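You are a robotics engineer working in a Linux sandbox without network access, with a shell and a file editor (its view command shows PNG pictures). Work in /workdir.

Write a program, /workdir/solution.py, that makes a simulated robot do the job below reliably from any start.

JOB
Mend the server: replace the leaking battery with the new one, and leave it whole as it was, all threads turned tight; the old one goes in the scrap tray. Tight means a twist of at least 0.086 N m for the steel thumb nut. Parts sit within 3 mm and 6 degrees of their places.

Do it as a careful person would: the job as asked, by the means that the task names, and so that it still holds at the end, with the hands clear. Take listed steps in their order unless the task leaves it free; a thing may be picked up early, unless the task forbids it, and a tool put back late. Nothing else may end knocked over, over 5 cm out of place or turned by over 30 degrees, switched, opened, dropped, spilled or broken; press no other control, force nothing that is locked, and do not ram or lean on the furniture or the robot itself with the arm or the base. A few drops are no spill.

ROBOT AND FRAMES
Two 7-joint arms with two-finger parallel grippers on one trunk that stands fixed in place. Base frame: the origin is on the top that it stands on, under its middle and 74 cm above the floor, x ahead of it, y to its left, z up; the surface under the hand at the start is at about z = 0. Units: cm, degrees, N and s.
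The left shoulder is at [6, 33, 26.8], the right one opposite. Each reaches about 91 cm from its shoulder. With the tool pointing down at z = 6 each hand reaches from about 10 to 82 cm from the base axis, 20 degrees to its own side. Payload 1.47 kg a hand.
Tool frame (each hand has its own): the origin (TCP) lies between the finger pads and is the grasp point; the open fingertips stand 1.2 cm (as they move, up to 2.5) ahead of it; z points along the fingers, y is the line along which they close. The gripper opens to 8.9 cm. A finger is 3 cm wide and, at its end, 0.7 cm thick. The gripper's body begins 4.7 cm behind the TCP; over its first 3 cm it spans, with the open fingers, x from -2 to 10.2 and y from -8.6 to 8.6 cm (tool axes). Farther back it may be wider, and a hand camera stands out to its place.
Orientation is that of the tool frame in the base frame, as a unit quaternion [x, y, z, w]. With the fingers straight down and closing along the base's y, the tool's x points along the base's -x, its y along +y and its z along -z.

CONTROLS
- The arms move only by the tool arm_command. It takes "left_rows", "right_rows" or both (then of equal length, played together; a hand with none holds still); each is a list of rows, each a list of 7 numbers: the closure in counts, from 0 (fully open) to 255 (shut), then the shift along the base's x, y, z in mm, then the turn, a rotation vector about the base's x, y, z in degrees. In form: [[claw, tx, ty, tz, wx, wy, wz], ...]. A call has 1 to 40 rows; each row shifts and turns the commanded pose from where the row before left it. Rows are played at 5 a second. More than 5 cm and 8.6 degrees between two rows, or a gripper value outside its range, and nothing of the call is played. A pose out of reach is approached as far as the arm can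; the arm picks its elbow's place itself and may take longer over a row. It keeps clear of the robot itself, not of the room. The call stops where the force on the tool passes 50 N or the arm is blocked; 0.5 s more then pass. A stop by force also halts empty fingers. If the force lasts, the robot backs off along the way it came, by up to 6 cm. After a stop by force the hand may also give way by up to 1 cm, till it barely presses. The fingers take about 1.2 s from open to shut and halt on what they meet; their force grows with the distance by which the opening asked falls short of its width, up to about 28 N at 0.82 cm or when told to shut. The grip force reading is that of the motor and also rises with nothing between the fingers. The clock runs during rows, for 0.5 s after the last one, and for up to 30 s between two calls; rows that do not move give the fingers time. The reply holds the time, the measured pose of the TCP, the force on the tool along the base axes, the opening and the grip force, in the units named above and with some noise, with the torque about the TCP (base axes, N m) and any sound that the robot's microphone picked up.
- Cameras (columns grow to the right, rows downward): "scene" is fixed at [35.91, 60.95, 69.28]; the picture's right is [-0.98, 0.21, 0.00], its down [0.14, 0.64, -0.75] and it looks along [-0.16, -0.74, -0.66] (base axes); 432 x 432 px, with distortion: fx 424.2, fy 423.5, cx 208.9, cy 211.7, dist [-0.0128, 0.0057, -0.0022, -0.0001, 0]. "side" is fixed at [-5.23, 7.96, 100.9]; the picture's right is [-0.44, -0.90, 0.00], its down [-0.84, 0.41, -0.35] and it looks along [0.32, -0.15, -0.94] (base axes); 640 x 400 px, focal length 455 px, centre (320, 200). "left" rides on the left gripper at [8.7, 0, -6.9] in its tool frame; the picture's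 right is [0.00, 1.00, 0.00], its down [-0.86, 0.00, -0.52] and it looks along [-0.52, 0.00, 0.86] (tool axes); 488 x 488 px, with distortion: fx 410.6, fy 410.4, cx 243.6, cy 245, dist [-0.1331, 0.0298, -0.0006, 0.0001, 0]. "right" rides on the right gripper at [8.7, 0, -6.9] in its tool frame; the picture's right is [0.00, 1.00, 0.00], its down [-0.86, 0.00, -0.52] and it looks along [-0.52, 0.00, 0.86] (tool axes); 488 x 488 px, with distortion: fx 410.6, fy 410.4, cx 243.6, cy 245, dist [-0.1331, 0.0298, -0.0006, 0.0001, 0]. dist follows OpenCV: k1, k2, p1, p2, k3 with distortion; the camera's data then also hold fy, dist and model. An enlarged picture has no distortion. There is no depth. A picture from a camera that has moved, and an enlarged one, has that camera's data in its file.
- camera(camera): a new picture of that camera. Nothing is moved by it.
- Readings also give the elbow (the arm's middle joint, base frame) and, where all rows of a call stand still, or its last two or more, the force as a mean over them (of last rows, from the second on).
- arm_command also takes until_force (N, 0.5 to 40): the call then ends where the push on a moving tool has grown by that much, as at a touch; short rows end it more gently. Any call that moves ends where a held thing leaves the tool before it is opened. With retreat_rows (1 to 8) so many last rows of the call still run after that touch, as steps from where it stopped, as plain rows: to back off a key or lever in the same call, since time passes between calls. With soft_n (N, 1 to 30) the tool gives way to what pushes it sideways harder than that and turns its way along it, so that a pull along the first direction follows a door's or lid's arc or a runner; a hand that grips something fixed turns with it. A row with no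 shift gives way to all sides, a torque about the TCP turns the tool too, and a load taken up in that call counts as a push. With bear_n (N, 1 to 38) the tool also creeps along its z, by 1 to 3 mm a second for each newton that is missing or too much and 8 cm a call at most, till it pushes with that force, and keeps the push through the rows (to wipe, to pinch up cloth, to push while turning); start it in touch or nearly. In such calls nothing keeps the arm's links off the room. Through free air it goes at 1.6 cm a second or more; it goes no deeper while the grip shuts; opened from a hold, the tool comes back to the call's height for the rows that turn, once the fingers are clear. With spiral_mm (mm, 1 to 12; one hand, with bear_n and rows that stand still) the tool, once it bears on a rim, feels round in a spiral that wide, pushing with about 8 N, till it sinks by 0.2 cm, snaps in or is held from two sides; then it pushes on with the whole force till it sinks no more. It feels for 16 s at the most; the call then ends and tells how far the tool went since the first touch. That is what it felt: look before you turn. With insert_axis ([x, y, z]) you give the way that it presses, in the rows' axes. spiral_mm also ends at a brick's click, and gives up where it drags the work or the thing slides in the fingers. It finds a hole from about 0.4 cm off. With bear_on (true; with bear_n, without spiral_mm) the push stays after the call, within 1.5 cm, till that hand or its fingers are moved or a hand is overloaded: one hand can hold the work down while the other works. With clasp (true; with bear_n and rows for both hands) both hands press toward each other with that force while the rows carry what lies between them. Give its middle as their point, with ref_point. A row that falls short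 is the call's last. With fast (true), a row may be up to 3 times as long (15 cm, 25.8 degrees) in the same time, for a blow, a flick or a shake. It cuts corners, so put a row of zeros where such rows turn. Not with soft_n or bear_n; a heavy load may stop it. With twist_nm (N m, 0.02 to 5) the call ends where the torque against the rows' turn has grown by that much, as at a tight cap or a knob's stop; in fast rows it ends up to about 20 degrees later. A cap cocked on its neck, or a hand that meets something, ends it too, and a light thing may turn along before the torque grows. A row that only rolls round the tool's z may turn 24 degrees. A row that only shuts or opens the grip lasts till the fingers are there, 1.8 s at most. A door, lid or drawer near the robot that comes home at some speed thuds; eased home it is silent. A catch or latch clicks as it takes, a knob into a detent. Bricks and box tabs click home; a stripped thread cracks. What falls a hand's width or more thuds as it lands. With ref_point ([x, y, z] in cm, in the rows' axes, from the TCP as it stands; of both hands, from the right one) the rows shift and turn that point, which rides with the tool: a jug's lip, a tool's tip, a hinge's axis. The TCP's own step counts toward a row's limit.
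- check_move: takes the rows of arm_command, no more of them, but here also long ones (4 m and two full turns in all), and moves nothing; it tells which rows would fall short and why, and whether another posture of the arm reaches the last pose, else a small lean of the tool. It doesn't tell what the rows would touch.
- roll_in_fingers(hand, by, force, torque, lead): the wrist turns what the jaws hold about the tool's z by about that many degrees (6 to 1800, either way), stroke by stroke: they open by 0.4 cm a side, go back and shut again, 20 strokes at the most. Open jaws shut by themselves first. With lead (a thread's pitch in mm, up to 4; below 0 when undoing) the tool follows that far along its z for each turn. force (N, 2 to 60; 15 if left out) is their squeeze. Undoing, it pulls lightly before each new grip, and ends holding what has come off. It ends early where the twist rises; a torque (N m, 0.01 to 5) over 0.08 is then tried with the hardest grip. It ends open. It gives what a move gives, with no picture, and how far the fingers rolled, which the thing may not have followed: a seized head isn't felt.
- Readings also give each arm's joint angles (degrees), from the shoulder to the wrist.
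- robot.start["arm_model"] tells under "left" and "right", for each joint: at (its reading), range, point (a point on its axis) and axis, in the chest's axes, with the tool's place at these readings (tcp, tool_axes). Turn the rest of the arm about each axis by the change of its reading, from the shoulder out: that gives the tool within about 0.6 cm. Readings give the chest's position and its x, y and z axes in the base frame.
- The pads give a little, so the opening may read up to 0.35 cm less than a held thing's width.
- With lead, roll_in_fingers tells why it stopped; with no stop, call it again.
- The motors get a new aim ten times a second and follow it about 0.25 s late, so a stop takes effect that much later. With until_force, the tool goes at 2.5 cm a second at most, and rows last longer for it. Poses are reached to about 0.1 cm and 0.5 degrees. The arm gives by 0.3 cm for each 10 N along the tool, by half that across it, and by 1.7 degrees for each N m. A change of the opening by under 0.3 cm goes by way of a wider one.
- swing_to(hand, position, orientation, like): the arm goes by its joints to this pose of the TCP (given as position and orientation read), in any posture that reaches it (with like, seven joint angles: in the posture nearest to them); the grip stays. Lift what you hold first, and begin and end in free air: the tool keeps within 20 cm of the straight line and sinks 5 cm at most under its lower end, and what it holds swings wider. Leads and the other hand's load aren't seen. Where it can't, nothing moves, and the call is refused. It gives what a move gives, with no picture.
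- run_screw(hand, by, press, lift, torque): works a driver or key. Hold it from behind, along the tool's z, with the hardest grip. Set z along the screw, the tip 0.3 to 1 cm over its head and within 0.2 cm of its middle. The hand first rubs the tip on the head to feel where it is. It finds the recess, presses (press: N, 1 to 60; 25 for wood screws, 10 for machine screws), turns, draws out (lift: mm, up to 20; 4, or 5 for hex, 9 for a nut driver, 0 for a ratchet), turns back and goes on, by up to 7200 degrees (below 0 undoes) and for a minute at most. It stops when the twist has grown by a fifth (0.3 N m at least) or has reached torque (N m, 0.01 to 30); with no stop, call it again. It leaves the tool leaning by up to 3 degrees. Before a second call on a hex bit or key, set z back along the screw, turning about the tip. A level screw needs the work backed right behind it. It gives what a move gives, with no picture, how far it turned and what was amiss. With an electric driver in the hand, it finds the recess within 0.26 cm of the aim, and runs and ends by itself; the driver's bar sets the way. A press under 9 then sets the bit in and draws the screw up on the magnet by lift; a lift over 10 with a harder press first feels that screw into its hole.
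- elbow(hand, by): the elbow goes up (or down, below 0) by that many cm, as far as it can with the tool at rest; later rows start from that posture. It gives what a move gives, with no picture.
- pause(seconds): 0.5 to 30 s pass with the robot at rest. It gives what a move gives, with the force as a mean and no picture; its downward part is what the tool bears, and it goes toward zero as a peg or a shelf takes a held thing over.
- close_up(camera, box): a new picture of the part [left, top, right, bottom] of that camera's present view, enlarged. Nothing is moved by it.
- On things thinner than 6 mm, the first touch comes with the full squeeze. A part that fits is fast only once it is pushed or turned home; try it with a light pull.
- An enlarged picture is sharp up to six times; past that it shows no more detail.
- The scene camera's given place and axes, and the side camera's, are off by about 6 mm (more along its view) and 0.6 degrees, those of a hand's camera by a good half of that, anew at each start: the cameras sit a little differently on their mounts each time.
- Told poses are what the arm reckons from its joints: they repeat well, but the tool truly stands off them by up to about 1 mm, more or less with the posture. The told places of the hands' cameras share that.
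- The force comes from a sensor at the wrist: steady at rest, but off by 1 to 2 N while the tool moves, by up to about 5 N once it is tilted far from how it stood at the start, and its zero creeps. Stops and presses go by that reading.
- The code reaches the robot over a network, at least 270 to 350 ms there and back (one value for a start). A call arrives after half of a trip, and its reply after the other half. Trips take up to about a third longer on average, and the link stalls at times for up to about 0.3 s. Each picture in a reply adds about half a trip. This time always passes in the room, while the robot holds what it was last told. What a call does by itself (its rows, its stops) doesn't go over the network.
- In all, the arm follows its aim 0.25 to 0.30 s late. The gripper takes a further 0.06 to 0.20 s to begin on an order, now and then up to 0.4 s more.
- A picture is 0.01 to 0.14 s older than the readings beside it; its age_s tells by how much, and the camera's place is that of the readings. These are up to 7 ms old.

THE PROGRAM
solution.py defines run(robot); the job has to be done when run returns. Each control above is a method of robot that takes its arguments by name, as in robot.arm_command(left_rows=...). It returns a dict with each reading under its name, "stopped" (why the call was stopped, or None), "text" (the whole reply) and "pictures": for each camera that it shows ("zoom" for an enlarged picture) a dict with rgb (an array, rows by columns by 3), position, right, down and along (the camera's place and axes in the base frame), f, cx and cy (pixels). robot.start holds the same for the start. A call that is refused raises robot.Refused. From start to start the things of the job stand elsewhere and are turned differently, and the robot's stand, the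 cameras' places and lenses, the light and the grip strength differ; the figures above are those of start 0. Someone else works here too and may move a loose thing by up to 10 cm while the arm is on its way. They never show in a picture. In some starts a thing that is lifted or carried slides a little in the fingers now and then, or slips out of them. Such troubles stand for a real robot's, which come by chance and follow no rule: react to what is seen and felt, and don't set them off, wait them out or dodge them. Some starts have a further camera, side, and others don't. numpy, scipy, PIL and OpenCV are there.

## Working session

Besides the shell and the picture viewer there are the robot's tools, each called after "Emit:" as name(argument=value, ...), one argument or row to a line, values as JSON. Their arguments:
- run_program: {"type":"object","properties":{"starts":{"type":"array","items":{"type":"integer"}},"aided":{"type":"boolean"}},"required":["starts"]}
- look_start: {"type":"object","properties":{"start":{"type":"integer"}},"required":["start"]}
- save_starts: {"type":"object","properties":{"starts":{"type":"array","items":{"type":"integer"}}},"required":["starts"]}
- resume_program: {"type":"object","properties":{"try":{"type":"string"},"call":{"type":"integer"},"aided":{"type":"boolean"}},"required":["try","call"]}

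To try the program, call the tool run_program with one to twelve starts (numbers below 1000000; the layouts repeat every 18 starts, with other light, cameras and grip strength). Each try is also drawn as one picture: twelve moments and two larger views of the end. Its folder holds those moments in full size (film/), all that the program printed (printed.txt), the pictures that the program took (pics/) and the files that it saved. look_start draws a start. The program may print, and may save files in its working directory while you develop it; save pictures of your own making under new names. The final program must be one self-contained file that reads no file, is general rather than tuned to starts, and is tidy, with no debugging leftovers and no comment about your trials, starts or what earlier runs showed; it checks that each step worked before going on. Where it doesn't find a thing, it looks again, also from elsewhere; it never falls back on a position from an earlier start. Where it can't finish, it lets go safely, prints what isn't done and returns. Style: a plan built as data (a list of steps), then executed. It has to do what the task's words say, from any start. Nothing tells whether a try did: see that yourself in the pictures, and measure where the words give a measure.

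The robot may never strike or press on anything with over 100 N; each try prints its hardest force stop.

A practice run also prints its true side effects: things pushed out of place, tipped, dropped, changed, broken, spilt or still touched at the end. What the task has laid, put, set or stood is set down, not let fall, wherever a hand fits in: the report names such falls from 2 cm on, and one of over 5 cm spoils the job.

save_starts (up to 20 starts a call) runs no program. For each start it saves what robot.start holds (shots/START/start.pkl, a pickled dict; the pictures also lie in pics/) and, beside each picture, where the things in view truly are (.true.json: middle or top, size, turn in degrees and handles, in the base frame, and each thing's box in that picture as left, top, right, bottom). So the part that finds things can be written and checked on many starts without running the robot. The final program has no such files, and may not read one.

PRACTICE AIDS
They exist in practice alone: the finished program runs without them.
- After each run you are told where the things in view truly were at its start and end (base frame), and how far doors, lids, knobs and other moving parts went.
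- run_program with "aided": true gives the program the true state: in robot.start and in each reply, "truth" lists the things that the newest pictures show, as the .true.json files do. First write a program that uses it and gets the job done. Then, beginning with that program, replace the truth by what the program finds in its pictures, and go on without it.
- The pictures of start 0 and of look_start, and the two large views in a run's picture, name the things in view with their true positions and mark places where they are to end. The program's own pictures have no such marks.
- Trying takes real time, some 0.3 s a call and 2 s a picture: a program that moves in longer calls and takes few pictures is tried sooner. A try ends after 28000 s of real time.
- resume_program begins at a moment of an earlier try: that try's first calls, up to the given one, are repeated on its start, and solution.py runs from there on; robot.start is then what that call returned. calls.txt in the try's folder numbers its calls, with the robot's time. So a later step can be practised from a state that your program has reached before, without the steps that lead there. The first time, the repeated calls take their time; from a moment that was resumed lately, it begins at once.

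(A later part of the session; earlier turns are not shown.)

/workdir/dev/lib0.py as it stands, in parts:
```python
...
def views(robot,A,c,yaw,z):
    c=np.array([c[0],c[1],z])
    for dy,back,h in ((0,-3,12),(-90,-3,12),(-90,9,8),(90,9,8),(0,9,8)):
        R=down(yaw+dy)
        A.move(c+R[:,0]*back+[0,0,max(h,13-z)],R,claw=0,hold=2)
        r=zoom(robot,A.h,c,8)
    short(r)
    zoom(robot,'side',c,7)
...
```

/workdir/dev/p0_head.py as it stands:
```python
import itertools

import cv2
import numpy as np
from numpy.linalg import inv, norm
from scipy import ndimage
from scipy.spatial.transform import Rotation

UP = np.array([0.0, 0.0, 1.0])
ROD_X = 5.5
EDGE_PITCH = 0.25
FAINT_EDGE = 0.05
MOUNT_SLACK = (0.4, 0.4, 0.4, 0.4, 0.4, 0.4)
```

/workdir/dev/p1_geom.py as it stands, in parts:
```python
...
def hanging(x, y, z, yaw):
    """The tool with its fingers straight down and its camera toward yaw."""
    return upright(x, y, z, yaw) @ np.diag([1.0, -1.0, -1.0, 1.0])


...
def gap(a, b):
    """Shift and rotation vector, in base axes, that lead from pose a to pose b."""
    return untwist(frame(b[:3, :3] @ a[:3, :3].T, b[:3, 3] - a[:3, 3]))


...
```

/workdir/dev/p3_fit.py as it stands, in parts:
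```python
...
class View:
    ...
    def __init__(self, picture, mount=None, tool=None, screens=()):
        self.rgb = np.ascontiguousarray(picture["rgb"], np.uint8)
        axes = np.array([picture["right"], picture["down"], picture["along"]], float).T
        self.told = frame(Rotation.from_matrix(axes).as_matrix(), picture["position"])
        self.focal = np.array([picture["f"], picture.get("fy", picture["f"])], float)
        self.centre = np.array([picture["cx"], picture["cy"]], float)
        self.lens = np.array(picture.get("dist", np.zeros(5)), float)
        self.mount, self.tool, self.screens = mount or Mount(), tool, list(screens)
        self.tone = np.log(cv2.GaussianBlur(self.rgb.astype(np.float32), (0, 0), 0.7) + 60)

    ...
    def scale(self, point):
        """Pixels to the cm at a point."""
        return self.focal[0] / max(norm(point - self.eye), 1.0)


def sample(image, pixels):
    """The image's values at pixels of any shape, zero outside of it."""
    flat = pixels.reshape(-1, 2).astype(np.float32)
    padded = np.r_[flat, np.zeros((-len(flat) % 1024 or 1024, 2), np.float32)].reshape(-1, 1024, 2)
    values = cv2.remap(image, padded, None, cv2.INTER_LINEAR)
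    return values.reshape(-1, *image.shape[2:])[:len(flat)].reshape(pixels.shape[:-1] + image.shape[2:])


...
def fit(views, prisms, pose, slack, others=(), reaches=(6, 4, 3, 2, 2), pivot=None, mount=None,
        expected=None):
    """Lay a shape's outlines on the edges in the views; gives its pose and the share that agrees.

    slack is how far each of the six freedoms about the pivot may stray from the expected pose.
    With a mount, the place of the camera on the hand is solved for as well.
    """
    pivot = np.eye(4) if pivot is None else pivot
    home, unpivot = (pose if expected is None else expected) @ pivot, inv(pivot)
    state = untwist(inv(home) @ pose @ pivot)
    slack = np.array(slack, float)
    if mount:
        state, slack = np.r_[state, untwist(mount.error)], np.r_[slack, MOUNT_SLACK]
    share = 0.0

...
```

```bash
cd /workdir/dev; mkdir -p old src; mv p0_head.py p1_geom.py p3_fit.py e?.py old/; cp old/p1_geom.py src/1_geom.py
cat > src/0_head.py <<'EOF'
"""Replace the leaking battery of the server and build the server up again.

The server is a stack of parts on two rods, held down by two thumb nuts. Things are found by
their colours and then measured by laying their outlines on the hand cameras' pictures. PLAN, at
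the end of this file, lists the steps; each one checks its result and is tried again if it fails.
Lengths are in cm and angles in degrees; a pose is a 4 x 4 matrix.
"""
import itertools
from collections import namedtuple
from functools import cached_property

import cv2
import numpy as np
from numpy.linalg import inv, norm
from scipy import ndimage
from scipy.spatial.transform import Rotation

UP = np.array([0.0, 0.0, 1.0])


class Setback(Exception):
    """A step did not work out and has to be tried again."""


EOF
cat > src/1_geom.py <<'EOF'
# ---------------------------------------------------------------------------- geometry

def frame(rotation=None, origin=(0, 0, 0)):
    pose = np.eye(4)
    pose[:3, 3] = origin
    if rotation is not None:
        pose[:3, :3] = rotation
    return pose


def shift(x=0.0, y=0.0, z=0.0):
    return frame(origin=(x, y, z))


def twist(step):
    """The pose for a shift and a rotation vector, six numbers in all."""
    return frame(cv2.Rodrigues(np.radians(np.asarray(step[3:], float)))[0], step[:3])


def untwist(pose):
    return np.r_[pose[:3, 3], Rotation.from_matrix(pose[:3, :3]).as_rotvec(degrees=True)]


def upright(x, y, z, yaw):
    return twist([x, y, z, 0, 0, yaw])


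def spin(yaw):
    return upright(0, 0, 0, yaw)


def hanging(x, y, z, yaw):
    """The tool with its fingers straight down and its camera toward yaw."""
    return upright(x, y, z, yaw) @ np.diag([1.0, -1.0, -1.0, 1.0])


def apply(poses, points):
    """The points as moved by a pose, or by each of a stack of poses."""
    return np.asarray(points, float) @ poses[..., :3, :3].swapaxes(-1, -2) + poses[..., None, :3, 3]


def yaw_of(poses):
    return np.degrees(np.arctan2(poses[..., 1, 0], poses[..., 0, 0]))


def wrap(angle):
    return (angle + 180) % 360 - 180


def at_height(pose, z):
    return shift(z=z - pose[2, 3]) @ pose


def gap(a, b):
    """Shift and rotation vector, in base axes, that lead from pose a to pose b."""
    return untwist(frame(b[:3, :3] @ a[:3, :3].T, b[:3, 3] - a[:3, 3]))


def stepped(pose, step):
    return frame(twist(step)[:3, :3] @ pose[:3, :3], pose[:3, 3] + step[:3])


def near(a, b, distance, angle):
    step = gap(a, b)
    return norm(step[:3]) <= distance and norm(step[3:]) <= angle


def span(low, high, pitch):
    return np.linspace(low, high, int(np.ceil(abs(high - low) / pitch - 1e-6)) + 1)


def around(reach, pitch):
    count = int(np.ceil(reach / pitch - 1e-6))
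    return np.arange(-count, count + 1) * pitch


def grid(*axes):
    return np.stack(np.meshgrid(*axes, indexing="ij"), -1).reshape(-1, len(axes)).astype(float)


def sample(image, pixels):
    """The image's values at pixels of any shape, zero outside of it."""
    flat = pixels.reshape(-1, 2).astype(np.float32)
    padded = np.r_[flat, np.zeros((1024 - len(flat) % 1024, 2), np.float32)].reshape(-1, 1024, 2)
    values = cv2.remap(image, padded, None, cv2.INTER_LINEAR).reshape(-1, *image.shape[2:])
    return values[:len(flat)].reshape(pixels.shape[:-1] + image.shape[2:])


EOF
cat > src/2_shapes.py <<'EOF'
# ---------------------------------------------------------------------------- the things

ROD_X = 5.5
ROD_TOP = 8.7
THREAD_LEAD = 0.08
THREAD_LENGTH = 0.49
EDGE_PITCH = 0.25


class Prism:
    """An upright convex prism. One without height is a mark on a surface, such as a hole."""

    def __init__(self, outline, low, high, weight=1.0):
        self.outline, self.low, self.high, self.weight = np.array(outline, float), low, high, weight
        self.corners = np.array([(*corner, z) for corner in self.outline for z in (low, high)])
        sides = np.roll(self.outline, -1, 0) - self.outline
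        lengths = norm(sides, axis=1)
        along = np.c_[sides / lengths[:, None], np.zeros(len(sides))]
        out = np.cross(along, UP)
        self.normals = np.r_[out, [UP, -UP]]
        self.offsets = np.r_[(out[:, :2] * self.outline).sum(1), high, -low]
        rims = [(high, UP), (low, -UP)] if high > low else [(high, UP)]
        edges = []
        for i, corner in enumerate(self.outline):
            count = int(np.ceil(lengths[i] / EDGE_PITCH))
            share = weight * np.sqrt(lengths[i] / count / EDGE_PITCH)
            for (z, cap), t in itertools.product(rims, (np.arange(count) + 0.5) / count):
                edges.append([*(corner + t * sides[i]), z, *along[i], *cap,
                              *(out[i] if high > low else -cap), share])
            count = int((high - low) / EDGE_PITCH + 0.3)
            for t in (np.arange(count) + 0.5) / max(count, 1):
                edges.append([*corner, low + t * (high - low), *UP, *out[i - 1], *out[i], weight])
        # Each row: a point on an edge, its direction, the normals of its two faces, a weight.
        self.edges = np.array(edges if weight else []).reshape(-1, 13)

    def moved(self, offset):
        return Prism(self.outline + offset[:2], self.low + offset[2], self.high + offset[2],
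                     self.weight)

    def hides(self, points, eye):
        """Which of the points lie behind this prism, as seen from the eye."""
        if self.high <= self.low:
            return np.zeros(len(points), bool)
        room = self.offsets - 0.02 - points @ self.normals.T
        rate = (eye - points) @ self.normals.T
        reach = room / np.where(np.abs(rate) < 1e-9, 1e-9, rate)
        enter = np.where(rate <= -1e-9, reach, 0).max(1).clip(0)
        leave = np.where(rate > -1e-9, reach, 1).min(1).clip(None, 1)
        return enter < leave


def slab(length, width, low, high, x=0.0, y=0.0, weight=1.0):
    corners = np.array([(-1, -1), (1, -1), (1, 1), (-1, 1)]) * (length / 2, width / 2)
    return Prism(corners + (x, y), low, high, weight)


def post(radius, low, high, x=0.0, weight=1.0):
    angles = np.linspace(0, 2 * np.pi, 20, endpoint=False)
    return Prism(radius * np.c_[np.cos(angles), np.sin(angles)] + (x, 0), low, high, weight)


def at_rods(radius, low, high, weight=1.0):
    return [post(radius, low, high, x, weight) for x in (-ROD_X, ROD_X)]


def field(length, width, z, hole=(0, 0), x=0.0, y=0.0):
    """Points that fill a level rectangle but for a hole in its middle."""
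    pitch = min(0.4, length / 6)
    points = grid(span(-length / 2, length / 2, pitch), span(-width / 2, width / 2, pitch), [z])
    return points[(2 * np.abs(points[:, :2]) >= hole).any(1)] + (x, y, 0)


def fingertip(opening):
    """How far the fingertips stand ahead of the TCP."""
    return np.sqrt(5.5 ** 2 - (opening / 2 - 0.9) ** 2) - 3.0


class Kind:
    """The build of a thing, in a frame at the middle of its underside.

    patches are (colour, points) pairs to find it by. The fingers close on the given width with
    their tips at the point hold, at one of the given turns. On its way down into the server it
    first meets its guides at the height entry over its seat.
    """

    def __init__(self, prisms, patches, width=0.0, hold=(0, 0, 0), turns=(0, 180), entry=0.0):
        self.prisms, self.patches, self.width, self.entry = prisms, patches, width, entry
        self.grips = [hanging(*hold[:2], hold[2] + fingertip(width), turn) for turn in turns]
        self.round = len(self.grips) > 2
        self.size = np.ptp(np.concatenate([prism.corners for prism in prisms]), axis=0)
        self.footprint = grid(*(span(-side / 2, side / 2, 1.0) for side in self.size[:2]), [0])


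BASE = Kind(
    [slab(13.2, 6.4, 0.9, 1), slab(13.2, 6.4, 0, 0.9, weight=0.2),
     *at_rods(0.25, 1, 8.3), *at_rods(0.14, 8.55, ROD_TOP),
     *(slab(7.6, 0.2, 1, 1.65, y=y) for y in (-2.05, 2.05)),
     *(slab(0.2, 4.3, 1, 1.65, x=x) for x in (-3.7, 3.7))],
    [("grey", field(12.6, 5.8, 1, (8.2, 4.9))), ("dark", field(7.5, 4.2, 1.4, (7.3, 4))),
     ("not grey", field(15.6, 8.8, 1, (14, 7.2)))])
OLD_BATTERY = Kind(
    [slab(7, 3.7, 0, 1.88)],
    [("blue", field(0.8, 3, 1.9, (9, 1.4), x=2.8)), ("brown", field(4.6, 3, 1.9, x=-0.8)),
     ("not blue", field(9, 5.7, 1.9, (8, 4.7)))],
    width=3.7, hold=(0, 0, 0.95), entry=0.7)
NEW_BATTERY = Kind(
    [slab(7, 3.7, 0, 1.88), slab(4.3, 2.12, 1.9, 1.9)],
    [("blue", field(6.4, 3.1, 1.9, (4.9, 2.7))), ("pale", field(3.6, 1.4, 1.9)),
     ("not blue", field(9, 5.7, 1.9, (8, 4.7)))],
    width=3.7, hold=(0, 0, 0.95), entry=0.7)
CLAMP = Kind(
    [slab(10.2, 1.8, 2.1, 2.8), *at_rods(0.5, 0, 2.8, 0.5), *at_rods(0.31, 2.8, 2.8),
     *(slab(0.6, 1.8, 0, 2.1, x=x, weight=0.3) for x in (-4.7, 4.7))],
    [("orange", field(11, 1.2, 2.8)), ("not orange", field(14, 4, 2.8, (12.8, 2.8)))],
    width=1.8, hold=(0, 0, 2.05), entry=7.7)
MAIN_BOARD = Kind(
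    [slab(12.2, 5.6, 0.4, 0.56), *at_rods(0.54, 0, 2.2), *at_rods(0.31, 2.2, 2.2),
     slab(2.95, 3, 0.56, 2, y=0.8, weight=0.5),
     *(slab(1.5, 1.7, 0.56, 1.9, x=x, y=-1.95, weight=0.5) for x in (-3, -1.2, 2.65))],
    [("green", field(11.6, 5, 0.56, (8.2, 9))), ("green", field(8, 2.6, 0.56, (4, 9), y=1.2)),
     ("not green", field(14.6, 8, 0.56, (13, 6.4)))],
    width=3.0, hold=(0, 0.8, 0.8), turns=(-90, 90), entry=4.9)
DRIVE_BOARD = Kind(
    [slab(12.2, 4, 0.2, 0.36), *at_rods(0.54, 0, 1.6), *at_rods(0.31, 1.6, 1.6),
     slab(7.2, 2.2, 0.36, 1.33)],
    [("purple", field(11.6, 3.4, 0.36, (7.8, 2.9))), ("dark", field(6.6, 1.6, 1.3)),
     ("not purple", field(14.6, 6.4, 0.36, (13, 4.8)))],
    width=2.2, hold=(0, 0, 0.5), entry=2.7)
COVER = Kind(
    [slab(13.2, 6.4, 0, 6.8), slab(3.94, 1.16, 8.75, 9.48), *at_rods(0.31, 6.8, 6.8),
     *(slab(0.55, 1.16, 6.8, 8.75, x=x, weight=0.5) for x in (-1.45, 1.45))],
    [("pale", field(12.4, 5.6, 6.8, (6, 3.6))), ("dark", field(3.2, 0.5, 9.3)),
     ("not pale", field(16, 9.2, 6.8, (14.2, 7.4)))],
    width=1.2, hold=(0, 0, 7.8), entry=1.1)
NUT = Kind(
    [post(1.08, 0, 1.3, weight=0.4), post(1.08, 1.3, 1.3), post(0.29, 1.3, 1.3)],
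    [("grey", field(1.4, 1.4, 1.3, (0.9, 0.9))), ("dim", field(0.2, 0.2, 1.3)),
     ("not grey", field(3.6, 3.6, 1.3, (2.8, 2.8)))],
    width=2.15, hold=(0, 0, 0.32), turns=range(0, 360, 45), entry=0.9)
TRAY = Kind(
    [slab(13, 10, 0, 3), slab(12, 9, 3, 3, weight=0.3)],
    [("red", field(12.4, 9.4, 2.5, (8, 5))), ("not red", field(16, 13, 2.5, (14, 11)))])

# Where a thing is darker than at the same place after half a turn; this tells front from back.
DARK_SIDES = {
    COVER: grid(span(-3.8, 3.8, 0.4), [-3.2], span(3.5, 4.7, 0.3)),
    MAIN_BOARD: field(6.2, 1.0, 1.9, (5, 9), y=2.0),
    NEW_BATTERY: grid(span(-1.75, 1.75, 0.05), span(-0.7, -0.2, 0.1), [1.9]),
}


class Part:
    """A thing of the job. While it sits in the server, its pose follows the server's."""

    def __init__(self, name, kind, seat=None):
        self.name, self.kind, self.seat = name, kind, seat
        self.seated = [prism.moved(seat[:3, 3]) for prism in kind.prisms] if seat is not None else []
        self.place, self.host, self.stack = None, None, []

    @property
    def pose(self):
        return self.host.pose @ self.seat if self.host else self.place

    @property
    def prisms(self):
        return self.kind.prisms + [prism for part in self.stack for prism in part.seated]

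    @property
    def height(self):
        return max(prism.high for prism in self.prisms)

    @property
    def face(self):
        """The kind of the part that shows from above, and its pose in this thing's frame."""
        wide = [part for part in self.stack if part.kind.size[0] > 2 * ROD_X]
        return (wide[-1].kind, wide[-1].seat) if wide else (self.kind, np.eye(4))

    def join(self, host):
        self.host = host
        host.stack.append(self)

    def leave(self):
        if self.host:
            self.host.stack.remove(self)
            self.place, self.host = self.pose, None


EOF
cat > src/3_see.py <<'EOF'
# ---------------------------------------------------------------------------- seeing

FAINT_EDGE = 0.05
ON_BENCH = (1, 1, 0.03, 0.1, 0.1, 5)
MOUNT_SLACK = (0.4, 0.4, 0.4, 0.4, 0.4, 0.4)

# Colours by greenness, warmth and lightness, all three on a log scale.
COLOURS = {
    "mat": lambda g, w, light: (abs(g - 0.16) < 0.08) & (abs(w - 0.03) < 0.1) & (light > 3.7),
    "wood": lambda g, w, light: (abs(g - 0.115) < 0.065) & (abs(w - 0.31) < 0.15) & (light > 4.2),
    "pale": lambda g, w, light: (abs(g - 0.02) < 0.055) & (abs(w - 0.03) < 0.11) & (light > 4.75),
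    "grey": lambda g, w, light: (abs(g - 0.02) < 0.055) & (abs(w - 0.03) < 0.11) & (light > 4.1),
    "dark": lambda g, w, light: light < 4.45,
    "dim": lambda g, w, light: light < cv2.blur(light, (15, 15)) - 0.1,
    "purple": lambda g, w, light: (g < -0.07) & (w < 0.08),
    "green": lambda g, w, light: (g > 0.21) & (w < 0.05) & (w > -g),
    "orange": lambda g, w, light: (w > 0.18) & (g < 0.12 * w) & (g > -0.28 * w),
    "brown": lambda g, w, light: (w > 0.14) & (g > 0),
    "red": lambda g, w, light: (w > 0.22) & (g < -0.22 * w),
    "blue": lambda g, w, light: (w < -0.11) & (abs(g) < -0.55 * w),
}


class View:
    """One picture with its camera. Screens are clouds of points round what hides a part of it."""

    def __init__(self, picture, mount=np.eye(4)):
        self.rgb = np.asarray(picture["rgb"], np.float32)
        axes = np.array([picture["right"], picture["down"], picture["along"]], float).T
        self.told = frame(Rotation.from_matrix(axes).as_matrix(), picture["position"])
        self.mount = mount
        self.focal = np.array([picture["f"], picture.get("fy", picture["f"])], float)
        self.centre = np.array([picture["cx"], picture["cy"]], float)
        self.lens = np.array(picture.get("dist", np.zeros(5)), float)
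        self.clear = np.pad(np.ones(np.subtract(self.rgb.shape[:2], 6), np.float32), 3)

    @property
    def pose(self):
        return self.told @ self.mount

    @cached_property
    def tone(self):
        return np.log(cv2.GaussianBlur(self.rgb, (0, 0), 0.7) + 60)

    @cached_property
    def grain(self):
        """At each pixel, the normal of the edge there with its angle doubled; zero off edges."""
        dx, dy = (cv2.Sobel(self.tone, -1, *order) / 8 for order in ((1, 0), (0, 1)))
        doubled = np.dstack([(dx * dx - dy * dy).sum(2), 2 * (dx * dy).sum(2)])
        strength = (dx * dx + dy * dy).sum(2, keepdims=True)
        return cv2.GaussianBlur(doubled / (strength + FAINT_EDGE ** 2), (0, 0), 1.2)

    def colour(self, name):
        if name.startswith("not "):
            return 1 - self.colour(name[4:])
        red, green, blue = cv2.split(np.log(cv2.GaussianBlur(self.rgb, (0, 0), 1.2) + 10))
        mask = COLOURS[name](green - (red + blue) / 2, (red - blue) / 2, (red + green + blue) / 3)
        return mask.astype(np.float32)

    def project(self, points, pose=None):
        pose = self.pose if pose is None else pose
        local = (points - pose[:3, 3]) @ pose[:3, :3]
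        depth = np.maximum(local[..., 2], 1e-3)
        x, y = (local[..., 0] / depth).clip(-9, 9), (local[..., 1] / depth).clip(-9, 9)
        k1, k2, p1, p2, k3 = self.lens
        r2 = np.minimum(x * x + y * y, 1.2)
        radial = 1 + r2 * (k1 + r2 * (k2 + r2 * k3))
        bent = np.stack([x * radial + 2 * p1 * x * y + p2 * (r2 + 2 * x * x),
                         y * radial + 2 * p2 * x * y + p1 * (r2 + 2 * y * y)], -1)
        return self.centre + self.focal * bent

    def mask(self, corners, margin):
        """Rule out the pixels covered by a convex body right in front of the camera."""
        hull = cv2.convexHull(self.project(corners).round().astype(np.int32))
        cv2.fillConvexPoly(self.clear, hull, 0)
        cv2.polylines(self.clear, [hull], True, 0, 2 * margin)

    def shows(self, points, bodies=()):
        """Which points are in the picture and behind none of the (pose, prisms) pairs."""
        shown = sample(self.clear, self.project(points)) > 0.99
        for pose, prisms in bodies:
            local, eye = apply(inv(pose), points), (inv(pose) @ self.pose)[:3, 3]
            for prism in prisms:
                shown[shown] = ~prism.hides(local[shown], eye)
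        return shown

    def outline(self, pose, prisms, others=()):
        """Points on a shape's outlines (in its frame), their weights, pixels and normals."""
        edges = np.concatenate([prism.edges for prism in prisms])
        sight = (inv(pose) @ self.pose)[:3, 3] - edges[:, :3]
        sight /= norm(sight, axis=1)[:, None]
        turning = (sight * edges[:, 6:9]).sum(1) * (sight * edges[:, 9:12]).sum(1) < 0
        edges = edges[turning & (np.abs((sight * edges[:, 3:6]).sum(1)) < 0.96)]
        edges = edges[self.shows(apply(pose, edges[:, :3]), [(pose, prisms), *others])]
        pixels = self.project(apply(pose, edges[:, :3]))
        along = self.project(apply(pose, edges[:, :3] + 0.01 * edges[:, 3:6])) - pixels
        along /= norm(along, axis=1)[:, None] + 1e-12
        return edges[:, :3], edges[:, 12], pixels, along[:, ::-1] * (1, -1)

    def nearest_edges(self, pixels, normals, reach):
        """For each pixel, the likeliest edge along its normal, and how clear that edge is."""
        offsets = around(reach + 1.5, 0.5)
        line = pixels[:, None] + offsets[:, None] * normals[:, None]
        line = line.clip(2, np.array(self.rgb.shape[1::-1]) - 3.0)
        sideways = (normals[:, ::-1] * (1, -1))[:, None]
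        profile = sum(sample(self.tone, line + step * sideways) for step in (-1.3, 0, 1.3)) / 3
        slope = norm(profile[:, 2:] - profile[:, :-2], axis=2)
        before, here, after, offsets = slope[:, :-2], slope[:, 1:-1], slope[:, 2:], offsets[2:-2]
        clarity = ((here >= before) & (here > after)) * here ** 2 / (here ** 2 + FAINT_EDGE ** 2)
        best = (clarity * here ** 0.3 * np.exp(-1.5 * (offsets / reach) ** 2)).argmax(1)
        at = np.arange(len(best)), best
        bend = np.minimum(before[at] - 2 * here[at] + after[at], -1e-9)
        offset = offsets[best] + (0.25 * (before[at] - after[at]) / bend).clip(-0.25, 0.25)
        return pixels + offset[:, None] * normals, clarity[at]


def sightings(views, thing, centre, radius):
    """Upright poses near the centre at which the views show the thing's colours, best first."""
    kind, seat = thing.face
    pitch = min(0.5, kind.size[0] / 12)
    steps = around(radius + kind.size[0], pitch)
    plane = grid(steps + centre[0], steps + centre[1], [seat[2, 3]]).reshape(len(steps), -1, 3)
    charts = []
    for colour, points in kind.patches:
        hits, looks = 0, 1e-3
        for view in views:
            layers = np.dstack([view.colour(colour) * view.clear, view.clear])
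            seen = sample(layers, view.project(plane + UP * points[0, 2]))
            hits, looks = hits + seen[..., 0], looks + seen[..., 1]
        charts.append(hits / looks)
    best, best_yaw = np.zeros(plane.shape[:2]), np.zeros(plane.shape[:2])
    for yaw in [0] if kind.round else range(0, 360, 6):
        score = 1
        for chart, (_, points) in zip(charts, kind.patches):
            cells = np.round(apply(spin(yaw), points)[:, :2] / pitch).astype(int)
            half = np.abs(cells).max()
            kernel = np.zeros((2 * half + 1, 2 * half + 1), np.float32)
            np.add.at(kernel, tuple((cells + half).T), 1 / len(cells))
            score = score * cv2.filter2D(chart, -1, kernel, borderType=cv2.BORDER_CONSTANT)
        best_yaw[score > best] = yaw
        best = np.maximum(best, score)
    peaks = np.argwhere((best == ndimage.maximum_filter(best, 13)) & (best > 0.06))
    peaks = sorted(map(tuple, peaks), key=lambda cell: -best[cell])[:4]
    return [upright(*plane[cell][:2], 0, best_yaw[cell]) for cell in peaks]


def best_trial(views, prisms, pose, trials, others=()):
    """Of some trial poses close to the given one, that which has most edges under its outlines."""
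    trials, score = np.array(trials), 0
    for view in views:
        points, weights, _, normals = view.outline(pose, prisms, others)
        x, y = normals.T
        grain = sample(view.grain, view.project(apply(trials, points)))
        score = score + (grain * np.c_[x * x - y * y, 2 * x * y]).sum(2) @ weights
    return trials[score.argmax()]


def fit(views, prisms, pose, slack, others=(), pivot=np.eye(4), reaches=(5, 4, 3, 2, 2)):
    """Lay a shape's outlines on the edges in the views; gives its pose and the share that agrees.

    slack is how far each of the six freedoms about the pivot may stray. With six more numbers,
    the mount of the views' camera is solved for as well.
    """
    home, unpivot, slack = pose @ pivot, inv(pivot), np.array(slack, float)
    state = np.r_[np.zeros(6), untwist(views[0].mount)][:len(slack)]

    def placed(trial):
        for view in views if len(trial) > 6 else ():
            view.mount = twist(trial[6:])
        return home @ twist(trial[:6]) @ unpivot

    def misses(trial_pose):
        return np.concatenate([((view.project(apply(trial_pose, points)) - found) * normals).sum(1)
                               for view, points, found, normals in matches])

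    for reach in reaches:
        matches, weights, clarity = [], [], []
        for view in views:
            points, weight, pixels, normals = view.outline(pose, prisms, others)
            found, clear = view.nearest_edges(pixels, normals, reach)
            matches.append((view, points, found, normals))
            weights, clarity = np.r_[weights, weight], np.r_[clarity, clear]
        if len(weights) < 20:
            return pose, 0.0
        miss = misses(pose)
        rates = np.array([misses(placed(state + nudge)) - miss
                          for nudge in np.eye(len(state)) * 1e-3]).T / 1e-3
        change = np.zeros(len(state))
        for tolerance in (0.6 * reach, 0.4 * reach, 0.3 * reach, 0.3 * reach):
            trust = weights * clarity / (1 + ((miss + rates @ change) / tolerance) ** 2) ** 2
            change = -np.linalg.solve(rates.T * trust @ rates + np.diag(slack ** -2.0),
                                      rates.T @ (trust * miss) + state / slack ** 2)
        state = state + change
        pose = placed(state)
    agreement = np.sqrt(clarity) * np.exp(-((miss + rates @ change) / 1.3) ** 2)
    bearing = weights * rates[:, :2].T ** 2
    return pose, (bearing @ agreement / bearing.sum(1)).min()


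def match(views, thing, pose, reach=0.8):
    """The exact pose of a thing that stands about there, and the share of it that agrees."""
    pitch = 3.5 * min(norm(view.pose[:3, 3] - pose[:3, 3]) / view.focal[0] for view in views)
    turns = [0] if thing.kind.round else around(6, np.degrees(2 * pitch / thing.kind.size[0]))
    nudges = grid(around(reach, pitch), around(reach, pitch), [0], turns)
    pose = best_trial(views, thing.prisms, pose, [pose @ upright(*nudge) for nudge in nudges])
    return fit(views, thing.prisms, pose, ON_BENCH)


def likeness(views, thing, pose):
    """The share of the thing's chief colour where it ought to be."""
    kind, seat = thing.face
    colour, points = kind.patches[0]
    points = apply(pose @ seat, points)
    seen = np.concatenate([sample(view.colour(colour), view.project(points[view.shows(points)]))
                           for view in views])
    return seen.sum() / max(len(seen), len(points) / 4)


def facing(views, thing, pose):
    """Above zero if the thing's front is where this pose has it, below if it is at the back."""
    kind, seat = thing.face
    if kind not in DARK_SIDES:
        return 0.0
    shades = []
    for turned in (pose, pose @ spin(180)):
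        points = apply(turned @ seat, DARK_SIDES[kind])
        bodies = [(turned, thing.prisms)]
        shades.append(np.concatenate([
            sample(view.tone, view.project(points[view.shows(points, bodies)])) for view in views]))
    return shades[1].mean() - shades[0].mean() if min(map(len, shades)) > 10 else 0.0


EOF
cat > src/4_arm.py <<'EOF'
# ---------------------------------------------------------------------------- moving

WIDE_OPEN = 8.9
MAX_ROWS = 40
UPPER_ARM, FOREARM = 29.8, 35.1
WRIST_OUT, WRIST_UP = 7.6, -2.1
PARKED = np.array([15, -5, 0, 50, 0, 40, 0])
MIRROR = np.array([-1, 1, -1, 1, -1, 1, -1])


def finger_corners(opening):
    """Corners of convex pieces that enclose the fingers, in the tool's frame."""
    tip, inner = fingertip(opening), opening / 2
    levels = [grid((-half, half), (inner, inner + thickness), [tip - back])
              for half, thickness, back in ((1.3, 0.8, 0), (1.6, 1.6, 3.5), (1.8, 3.2, 6))]
    return [np.r_[lower, upper] * (1, side, 1)
            for side in (-1, 1) for lower, upper in zip(levels, levels[1:])]


def hand_points(opening):
    """Points on the underside of the fingers, the gripper's body and the camera."""
    body = grid(span(-3, 3, 3), span(-opening / 2 - 4.2, opening / 2 + 4.2, 3), [-4.5])
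    return np.concatenate([*finger_corners(opening), body, grid((5.5, 8, 10.5), (-2, 0, 2), [-4.7])])


class Arm:
    """One arm: its readings, the pose it was last sent to (aim), and what its fingers hold."""

    def __init__(self, robot, side):
        self.robot, self.side = robot, side
        self.model = {key: np.array(value) for key, value in robot.start["arm_model"][side].items()}
        self.chest = shift(*robot.start["chest position"])
        self.base = apply(self.chest, self.model["point"])[0, :2]
        self.inward = -np.sign(self.base[1])
        self.read(robot.start)
        self.aim, self.sightings = self.tool, 1
        self.camera = inv(self.tool) @ View(robot.start["pictures"][side]).told
        self.mount, self.calibrated = np.eye(4), False
        self.closure, self.parked = 0, False
        self.load, self.held = None, None

    def read(self, reply):
        def reading(name):
            return np.array(reply[f"{self.side}_{name}"], float)

        self.tool = frame(Rotation.from_quat(reading("orientation")).as_matrix(), reading("position"))
        self.joints, self.opening = reading("joint angles"), float(reading("gripper_width"))
        self.force, self.torque = reading("contact_force"), reading("torque")
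        return reply

    def forward(self, joints):
        """The tool's pose at these joint angles, and the joints' places and axes."""
        pose, places, axes = self.chest, [], []
        for point, axis, angle in zip(self.model["point"], self.model["axis"],
                                      joints - self.model["at"]):
            places.append(apply(pose, [point])[0])
            axes.append(pose[:3, :3] @ axis)
            pose = pose @ twist([*point, *axis / norm(axis) * angle]) @ shift(*-point)
        tool = pose @ frame(self.model["tool_axes"].T, self.model["tcp"])
        return tool, np.array(places), np.array(axes)

    def posture(self, pose, joints):
        """Joint angles near the given ones that reach the pose, with the forearm's roll kept."""
        joints = np.array(joints, float)
        for _ in range(60):
            tool, places, axes = self.forward(joints)
            miss = gap(tool, pose) * np.repeat([1, np.radians(20)], 3)
            rates = np.r_[np.cross(axes, tool[:3, 3] - places).T, 20 * axes.T]
            rates[:, 4] = 0
            change = np.degrees(rates.T @ np.linalg.solve(rates @ rates.T + 0.5 * np.eye(6), miss))
            joints += change / max(1, np.abs(change).max() / 10)
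        return joints

    def own(self, joints):
        """The right arm's joint angles, mirrored for the left."""
        return joints if self.inward > 0 else joints * MIRROR

    def swing(self, pose, joints):
        reply = self.read(self.robot.swing_to(
            hand=self.side, position=pose[:3, 3].tolist(), like=[float(a) for a in joints],
            orientation=Rotation.from_matrix(pose[:3, :3]).as_quat().tolist()))
        self.aim, self.sightings, self.parked = self.tool, 1, False
        if reply["stopped"]:
            raise Setback(f"the {self.side} arm met something")

    def rows(self, poses):
        steps = map(gap, [self.aim, *poses], poses)
        return {f"{self.side}_rows": [[self.closure, *np.r_[10 * step[:3], step[3:]].round(4).tolist()]
                                      for step in steps]}

    def play(self, poses, **stops):
        """Pass through the poses, one to a row; True if one of the given stops ended it."""
        for first in range(0, len(poses), MAX_ROWS):
            batch = poses[first:first + MAX_ROWS]
            reply = self.read(self.robot.arm_command(**self.rows(batch), **stops))
            short = not reply["stopped"] and not near(self.tool, batch[-1], 0.6, 4)
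            if reply["stopped"] or short or "out of reach" in reply["text"]:
                self.aim, self.sightings = self.tool, 1
            else:
                self.aim = batch[-1]
            if self.load:
                self.load.place = self.tool @ self.held
                if self.opening < self.load.kind.width / 2:
                    raise Dropped(self)
            if short or reply["stopped"] and not stops:
                raise Setback(f"the {self.side} arm did not get there")
            if reply["stopped"]:
                return True
        return False

    def line(self, *poses, pace=3.5):
        """Poses, a row apart, along straight lines from the aim through the given ones."""
        path = []
        for start, end in zip([self.aim, *poses], poses):
            step = gap(start, end)
            count = int(max(norm(step[:3]) / pace, norm(step[3:]) / 8.2)) + 1
            path += [stepped(start, step * (i + 1) / count) for i in range(count)]
        return path

    def go(self, *poses, pace=3.5, **stops):
        return self.play(self.line(*poses, pace=pace), **stops)

    def settle(self, pose):
        """Come to rest at a pose in free air, learning where the arm is truly being sent."""
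        for _ in range(3):
            self.go(pose, pose, pace=1.5)
            miss = gap(self.aim, self.tool)
            self.sightings += 1
            self.aim = stepped(self.aim, miss / min(self.sightings, 3))
            if norm(miss[:2]) < 0.06 and norm(miss[3:]) < 0.4:
                break
        self.go(pose)

    def roll(self, angle, pace=24, **stops):
        """Turn the tool about its own axis, anticlockwise as seen from above."""
        return self.play([self.aim @ spin(-part) for part in span(0, angle, pace)[1:]], **stops)

    def set_fingers(self, opening):
        """The opening for the rows to come."""
        self.closure = int(np.clip(round((8.98 - opening) / 0.0355), 0, 255)) if opening else 255

    def fingers(self, opening):
        self.set_fingers(opening)
        self.play([self.aim])

    def reaches(self, path):
        path = path[:-1][::len(path) // MAX_ROWS + 1] + path[-1:]
        return "fall short" not in self.robot.check_move(**self.rows(path[-MAX_ROWS:]))["text"]

    def picture(self):
        """A view from the hand's camera with the fingers ruled out."""
        view = View(self.robot.camera(camera=self.side)["pictures"][self.side], self.mount)
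        self.tool = view.told @ inv(self.camera)
        for corners in finger_corners(self.opening):
            view.mask(apply(self.tool, corners), 3 if self.calibrated else 20)
        return view


class Dropped(Setback):
    """What an arm held has left its fingers."""

    def __init__(self, arm):
        super().__init__(f"the {arm.load.name} slipped out of the fingers")
        self.part, arm.load = arm.load, None


class Stance:
    """An arm with its wrist one way round: plain reaches far, flipped reaches close to its base.

    A pose is given by its radius and bearing from the arm's base, its height, and the turn of the
    hand from the middle of the wrist's range.
    """

    def __init__(self, arm, flipped):
        self.arm, self.flipped = arm, flipped
        self.nearest = 14.0 if flipped else 23.5
        self.balks = []

    def polar(self, poses):
        x, y = poses[..., 0, 3] - self.arm.base[0], poses[..., 1, 3] - self.arm.base[1]
        bearing = np.degrees(np.arctan2(y, x))
        turn = wrap(yaw_of(poses) - bearing - 180 * self.flipped)
        return np.hypot(x, y), bearing, poses[..., 2, 3], turn

    def pose(self, radius, bearing, height, turn):
        return (upright(*self.arm.base, 0, bearing)
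                @ hanging(radius, 0, height, turn + 180 * self.flipped))

    @property
    def gate(self):
        """A pose high over the middle of the bench, where the arm has room to change posture."""
        return self.pose(40, 45 * self.arm.inward, 33, 0)

    def swing_to_gate(self):
        guess = np.array([60, 15, -25, 80, -165, -85, 0] if self.flipped else [45, 0, 0, 100, 0, 80, 0])
        self.arm.swing(self.gate, self.arm.posture(self.gate, self.arm.own(guess)))

    def strain(self, poses, right_limit):
        """Zero for poses that the arm reaches with ease, infinite for those out of its reach."""
        radius, bearing, height, turn = self.polar(poses)
        out, up = radius + (WRIST_OUT if self.flipped else -WRIST_OUT), height + WRIST_UP
        stretch, bearing = np.hypot(out, up), np.radians(bearing)
        bend = (UPPER_ARM ** 2 + stretch ** 2 - FOREARM ** 2) / (2 * UPPER_ARM * stretch)
        elbow = UPPER_ARM * np.cos(np.arctan2(up, out) + np.arccos(np.clip(bend, -1, 1)))
        heading = np.stack([np.cos(bearing), np.sin(bearing)], -1)
        past_trunk = self.arm.base + heading * np.clip(-heading @ self.arm.base, 0, out)[..., None]
        margins = np.array([(radius - self.nearest) / 5, (62.5 - stretch) / 6, (156 - abs(turn)) / 25,
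                            self.arm.base[1] + elbow * heading[..., 1] - right_limit,
                            (norm(past_trunk, axis=-1) - 10) / 4])
        strain = np.where(margins.min(0) < 0, np.inf, ((1 - margins).clip(0) ** 2).sum(0))
        for balk in self.balks:
            alike = ((norm(poses[..., :2, 3] - balk[:2, 3], axis=-1) < 4)
                     & (abs(wrap(yaw_of(poses) - yaw_of(balk))) < 30))
            strain = strain + 10 * alike
        return strain

    def route(self, start, end):
        """Poses at height zero that lead from one place to another, round the arm's own base."""
        first, last = np.array(self.polar(start)), np.array(self.polar(end))
        turning = abs(last[3] - first[3])
        least = self.nearest + 7 if turning > 25 else min(first[0], last[0], self.nearest + 7)
        length = norm(end[:2, 3] - start[:2, 3])
        count = int(max(length / 3, abs((last - first)[[1, 3]].sum()) / 8)) + 1
        path = []
        for t in np.linspace(0, 1, count + 1):
            _, bearing, _, turn = first + t * (last - first)
            radius = norm((1 - t) * start[:2, 3] + t * end[:2, 3] - self.arm.base)
            path.append(self.pose(max(radius, least), bearing, 0, turn))
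        return np.array([self.pose(*first[:2], 0, first[3]), *path, at_height(end, 0)])


class Bench:
    """How high the things that are no part of the job may stand over each square cm of the bench.

    A column is free from the lowest level up at which a camera has looked through it at bare bench.
    """

    CORNER, CELLS, LEVELS = np.array([-15, -100]), (96, 181), np.array([0, 2, 4, 7, 10, 14, 18, 23])
    UNSEEN = 28.0

    def __init__(self, arms):
        self.places = grid(*map(np.arange, self.CELLS)).reshape(*self.CELLS, 2) + self.CORNER
        self.heights = np.full(self.CELLS, self.UNSEEN)
        self.mat = np.zeros(self.CELLS, bool)
        self.trunk = 14.0 * (norm(self.places / (7, 10), axis=2) < 1)
        self.columns = 40.0 * sum(norm(self.places - arm.base, axis=2) < 5.5 for arm in arms)

    def carve(self, view):
        mat = view.colour("mat")
        bare = cv2.blur(np.dstack([np.maximum(mat, view.colour("wood")), mat])
                        * view.clear[..., None], (9, 9))
        for level in self.LEVELS:
            pixels = view.project(np.dstack([self.places, np.full(self.CELLS, level)]))
            free = sample(bare, pixels) > 0.85
            self.heights[free[..., 0] & (self.heights > level)] = level
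            if level == 0:
                self.mat |= free[..., 1]

    def under(self, thing, margin):
        local = (self.places - thing.pose[:2, 3]) @ thing.pose[:2, :2]
        return (np.abs(local) < thing.kind.size[:2] / 2 + margin).all(2)

    def relief(self, things):
        """The heights with the given things added."""
        return np.max([self.heights, self.trunk,
                       *(thing.height * self.under(thing, 0.5) for thing in things)], axis=0)

    def lookup(self, chart, points):
        cells = np.round(points[..., :2] - self.CORNER).astype(int).clip(0, np.subtract(self.CELLS, 1))
        return chart[cells[..., 0], cells[..., 1]]

    def overlap(self, relief, poses, points, margin):
        """How deep the points dip into the relief, widened by the margin, at each pose."""
        points = apply(poses, points)
        widened = ndimage.maximum_filter(relief, 2 * margin + 1)
        return (self.lookup(widened, points) - points[..., 2]).max(-1)

    @property
    def right_limit(self):
        """The y up to which there is surely room for an elbow: its own shoulder, or the mat's end."""
        ahead = self.mat[(self.places[:, 0, 0] > 15) & (self.places[:, 0, 0] < 45)]
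        return self.places[0, ahead.sum(0) > 8, 1].min(initial=-36.5)


EOF
```

```text
(no output)
```

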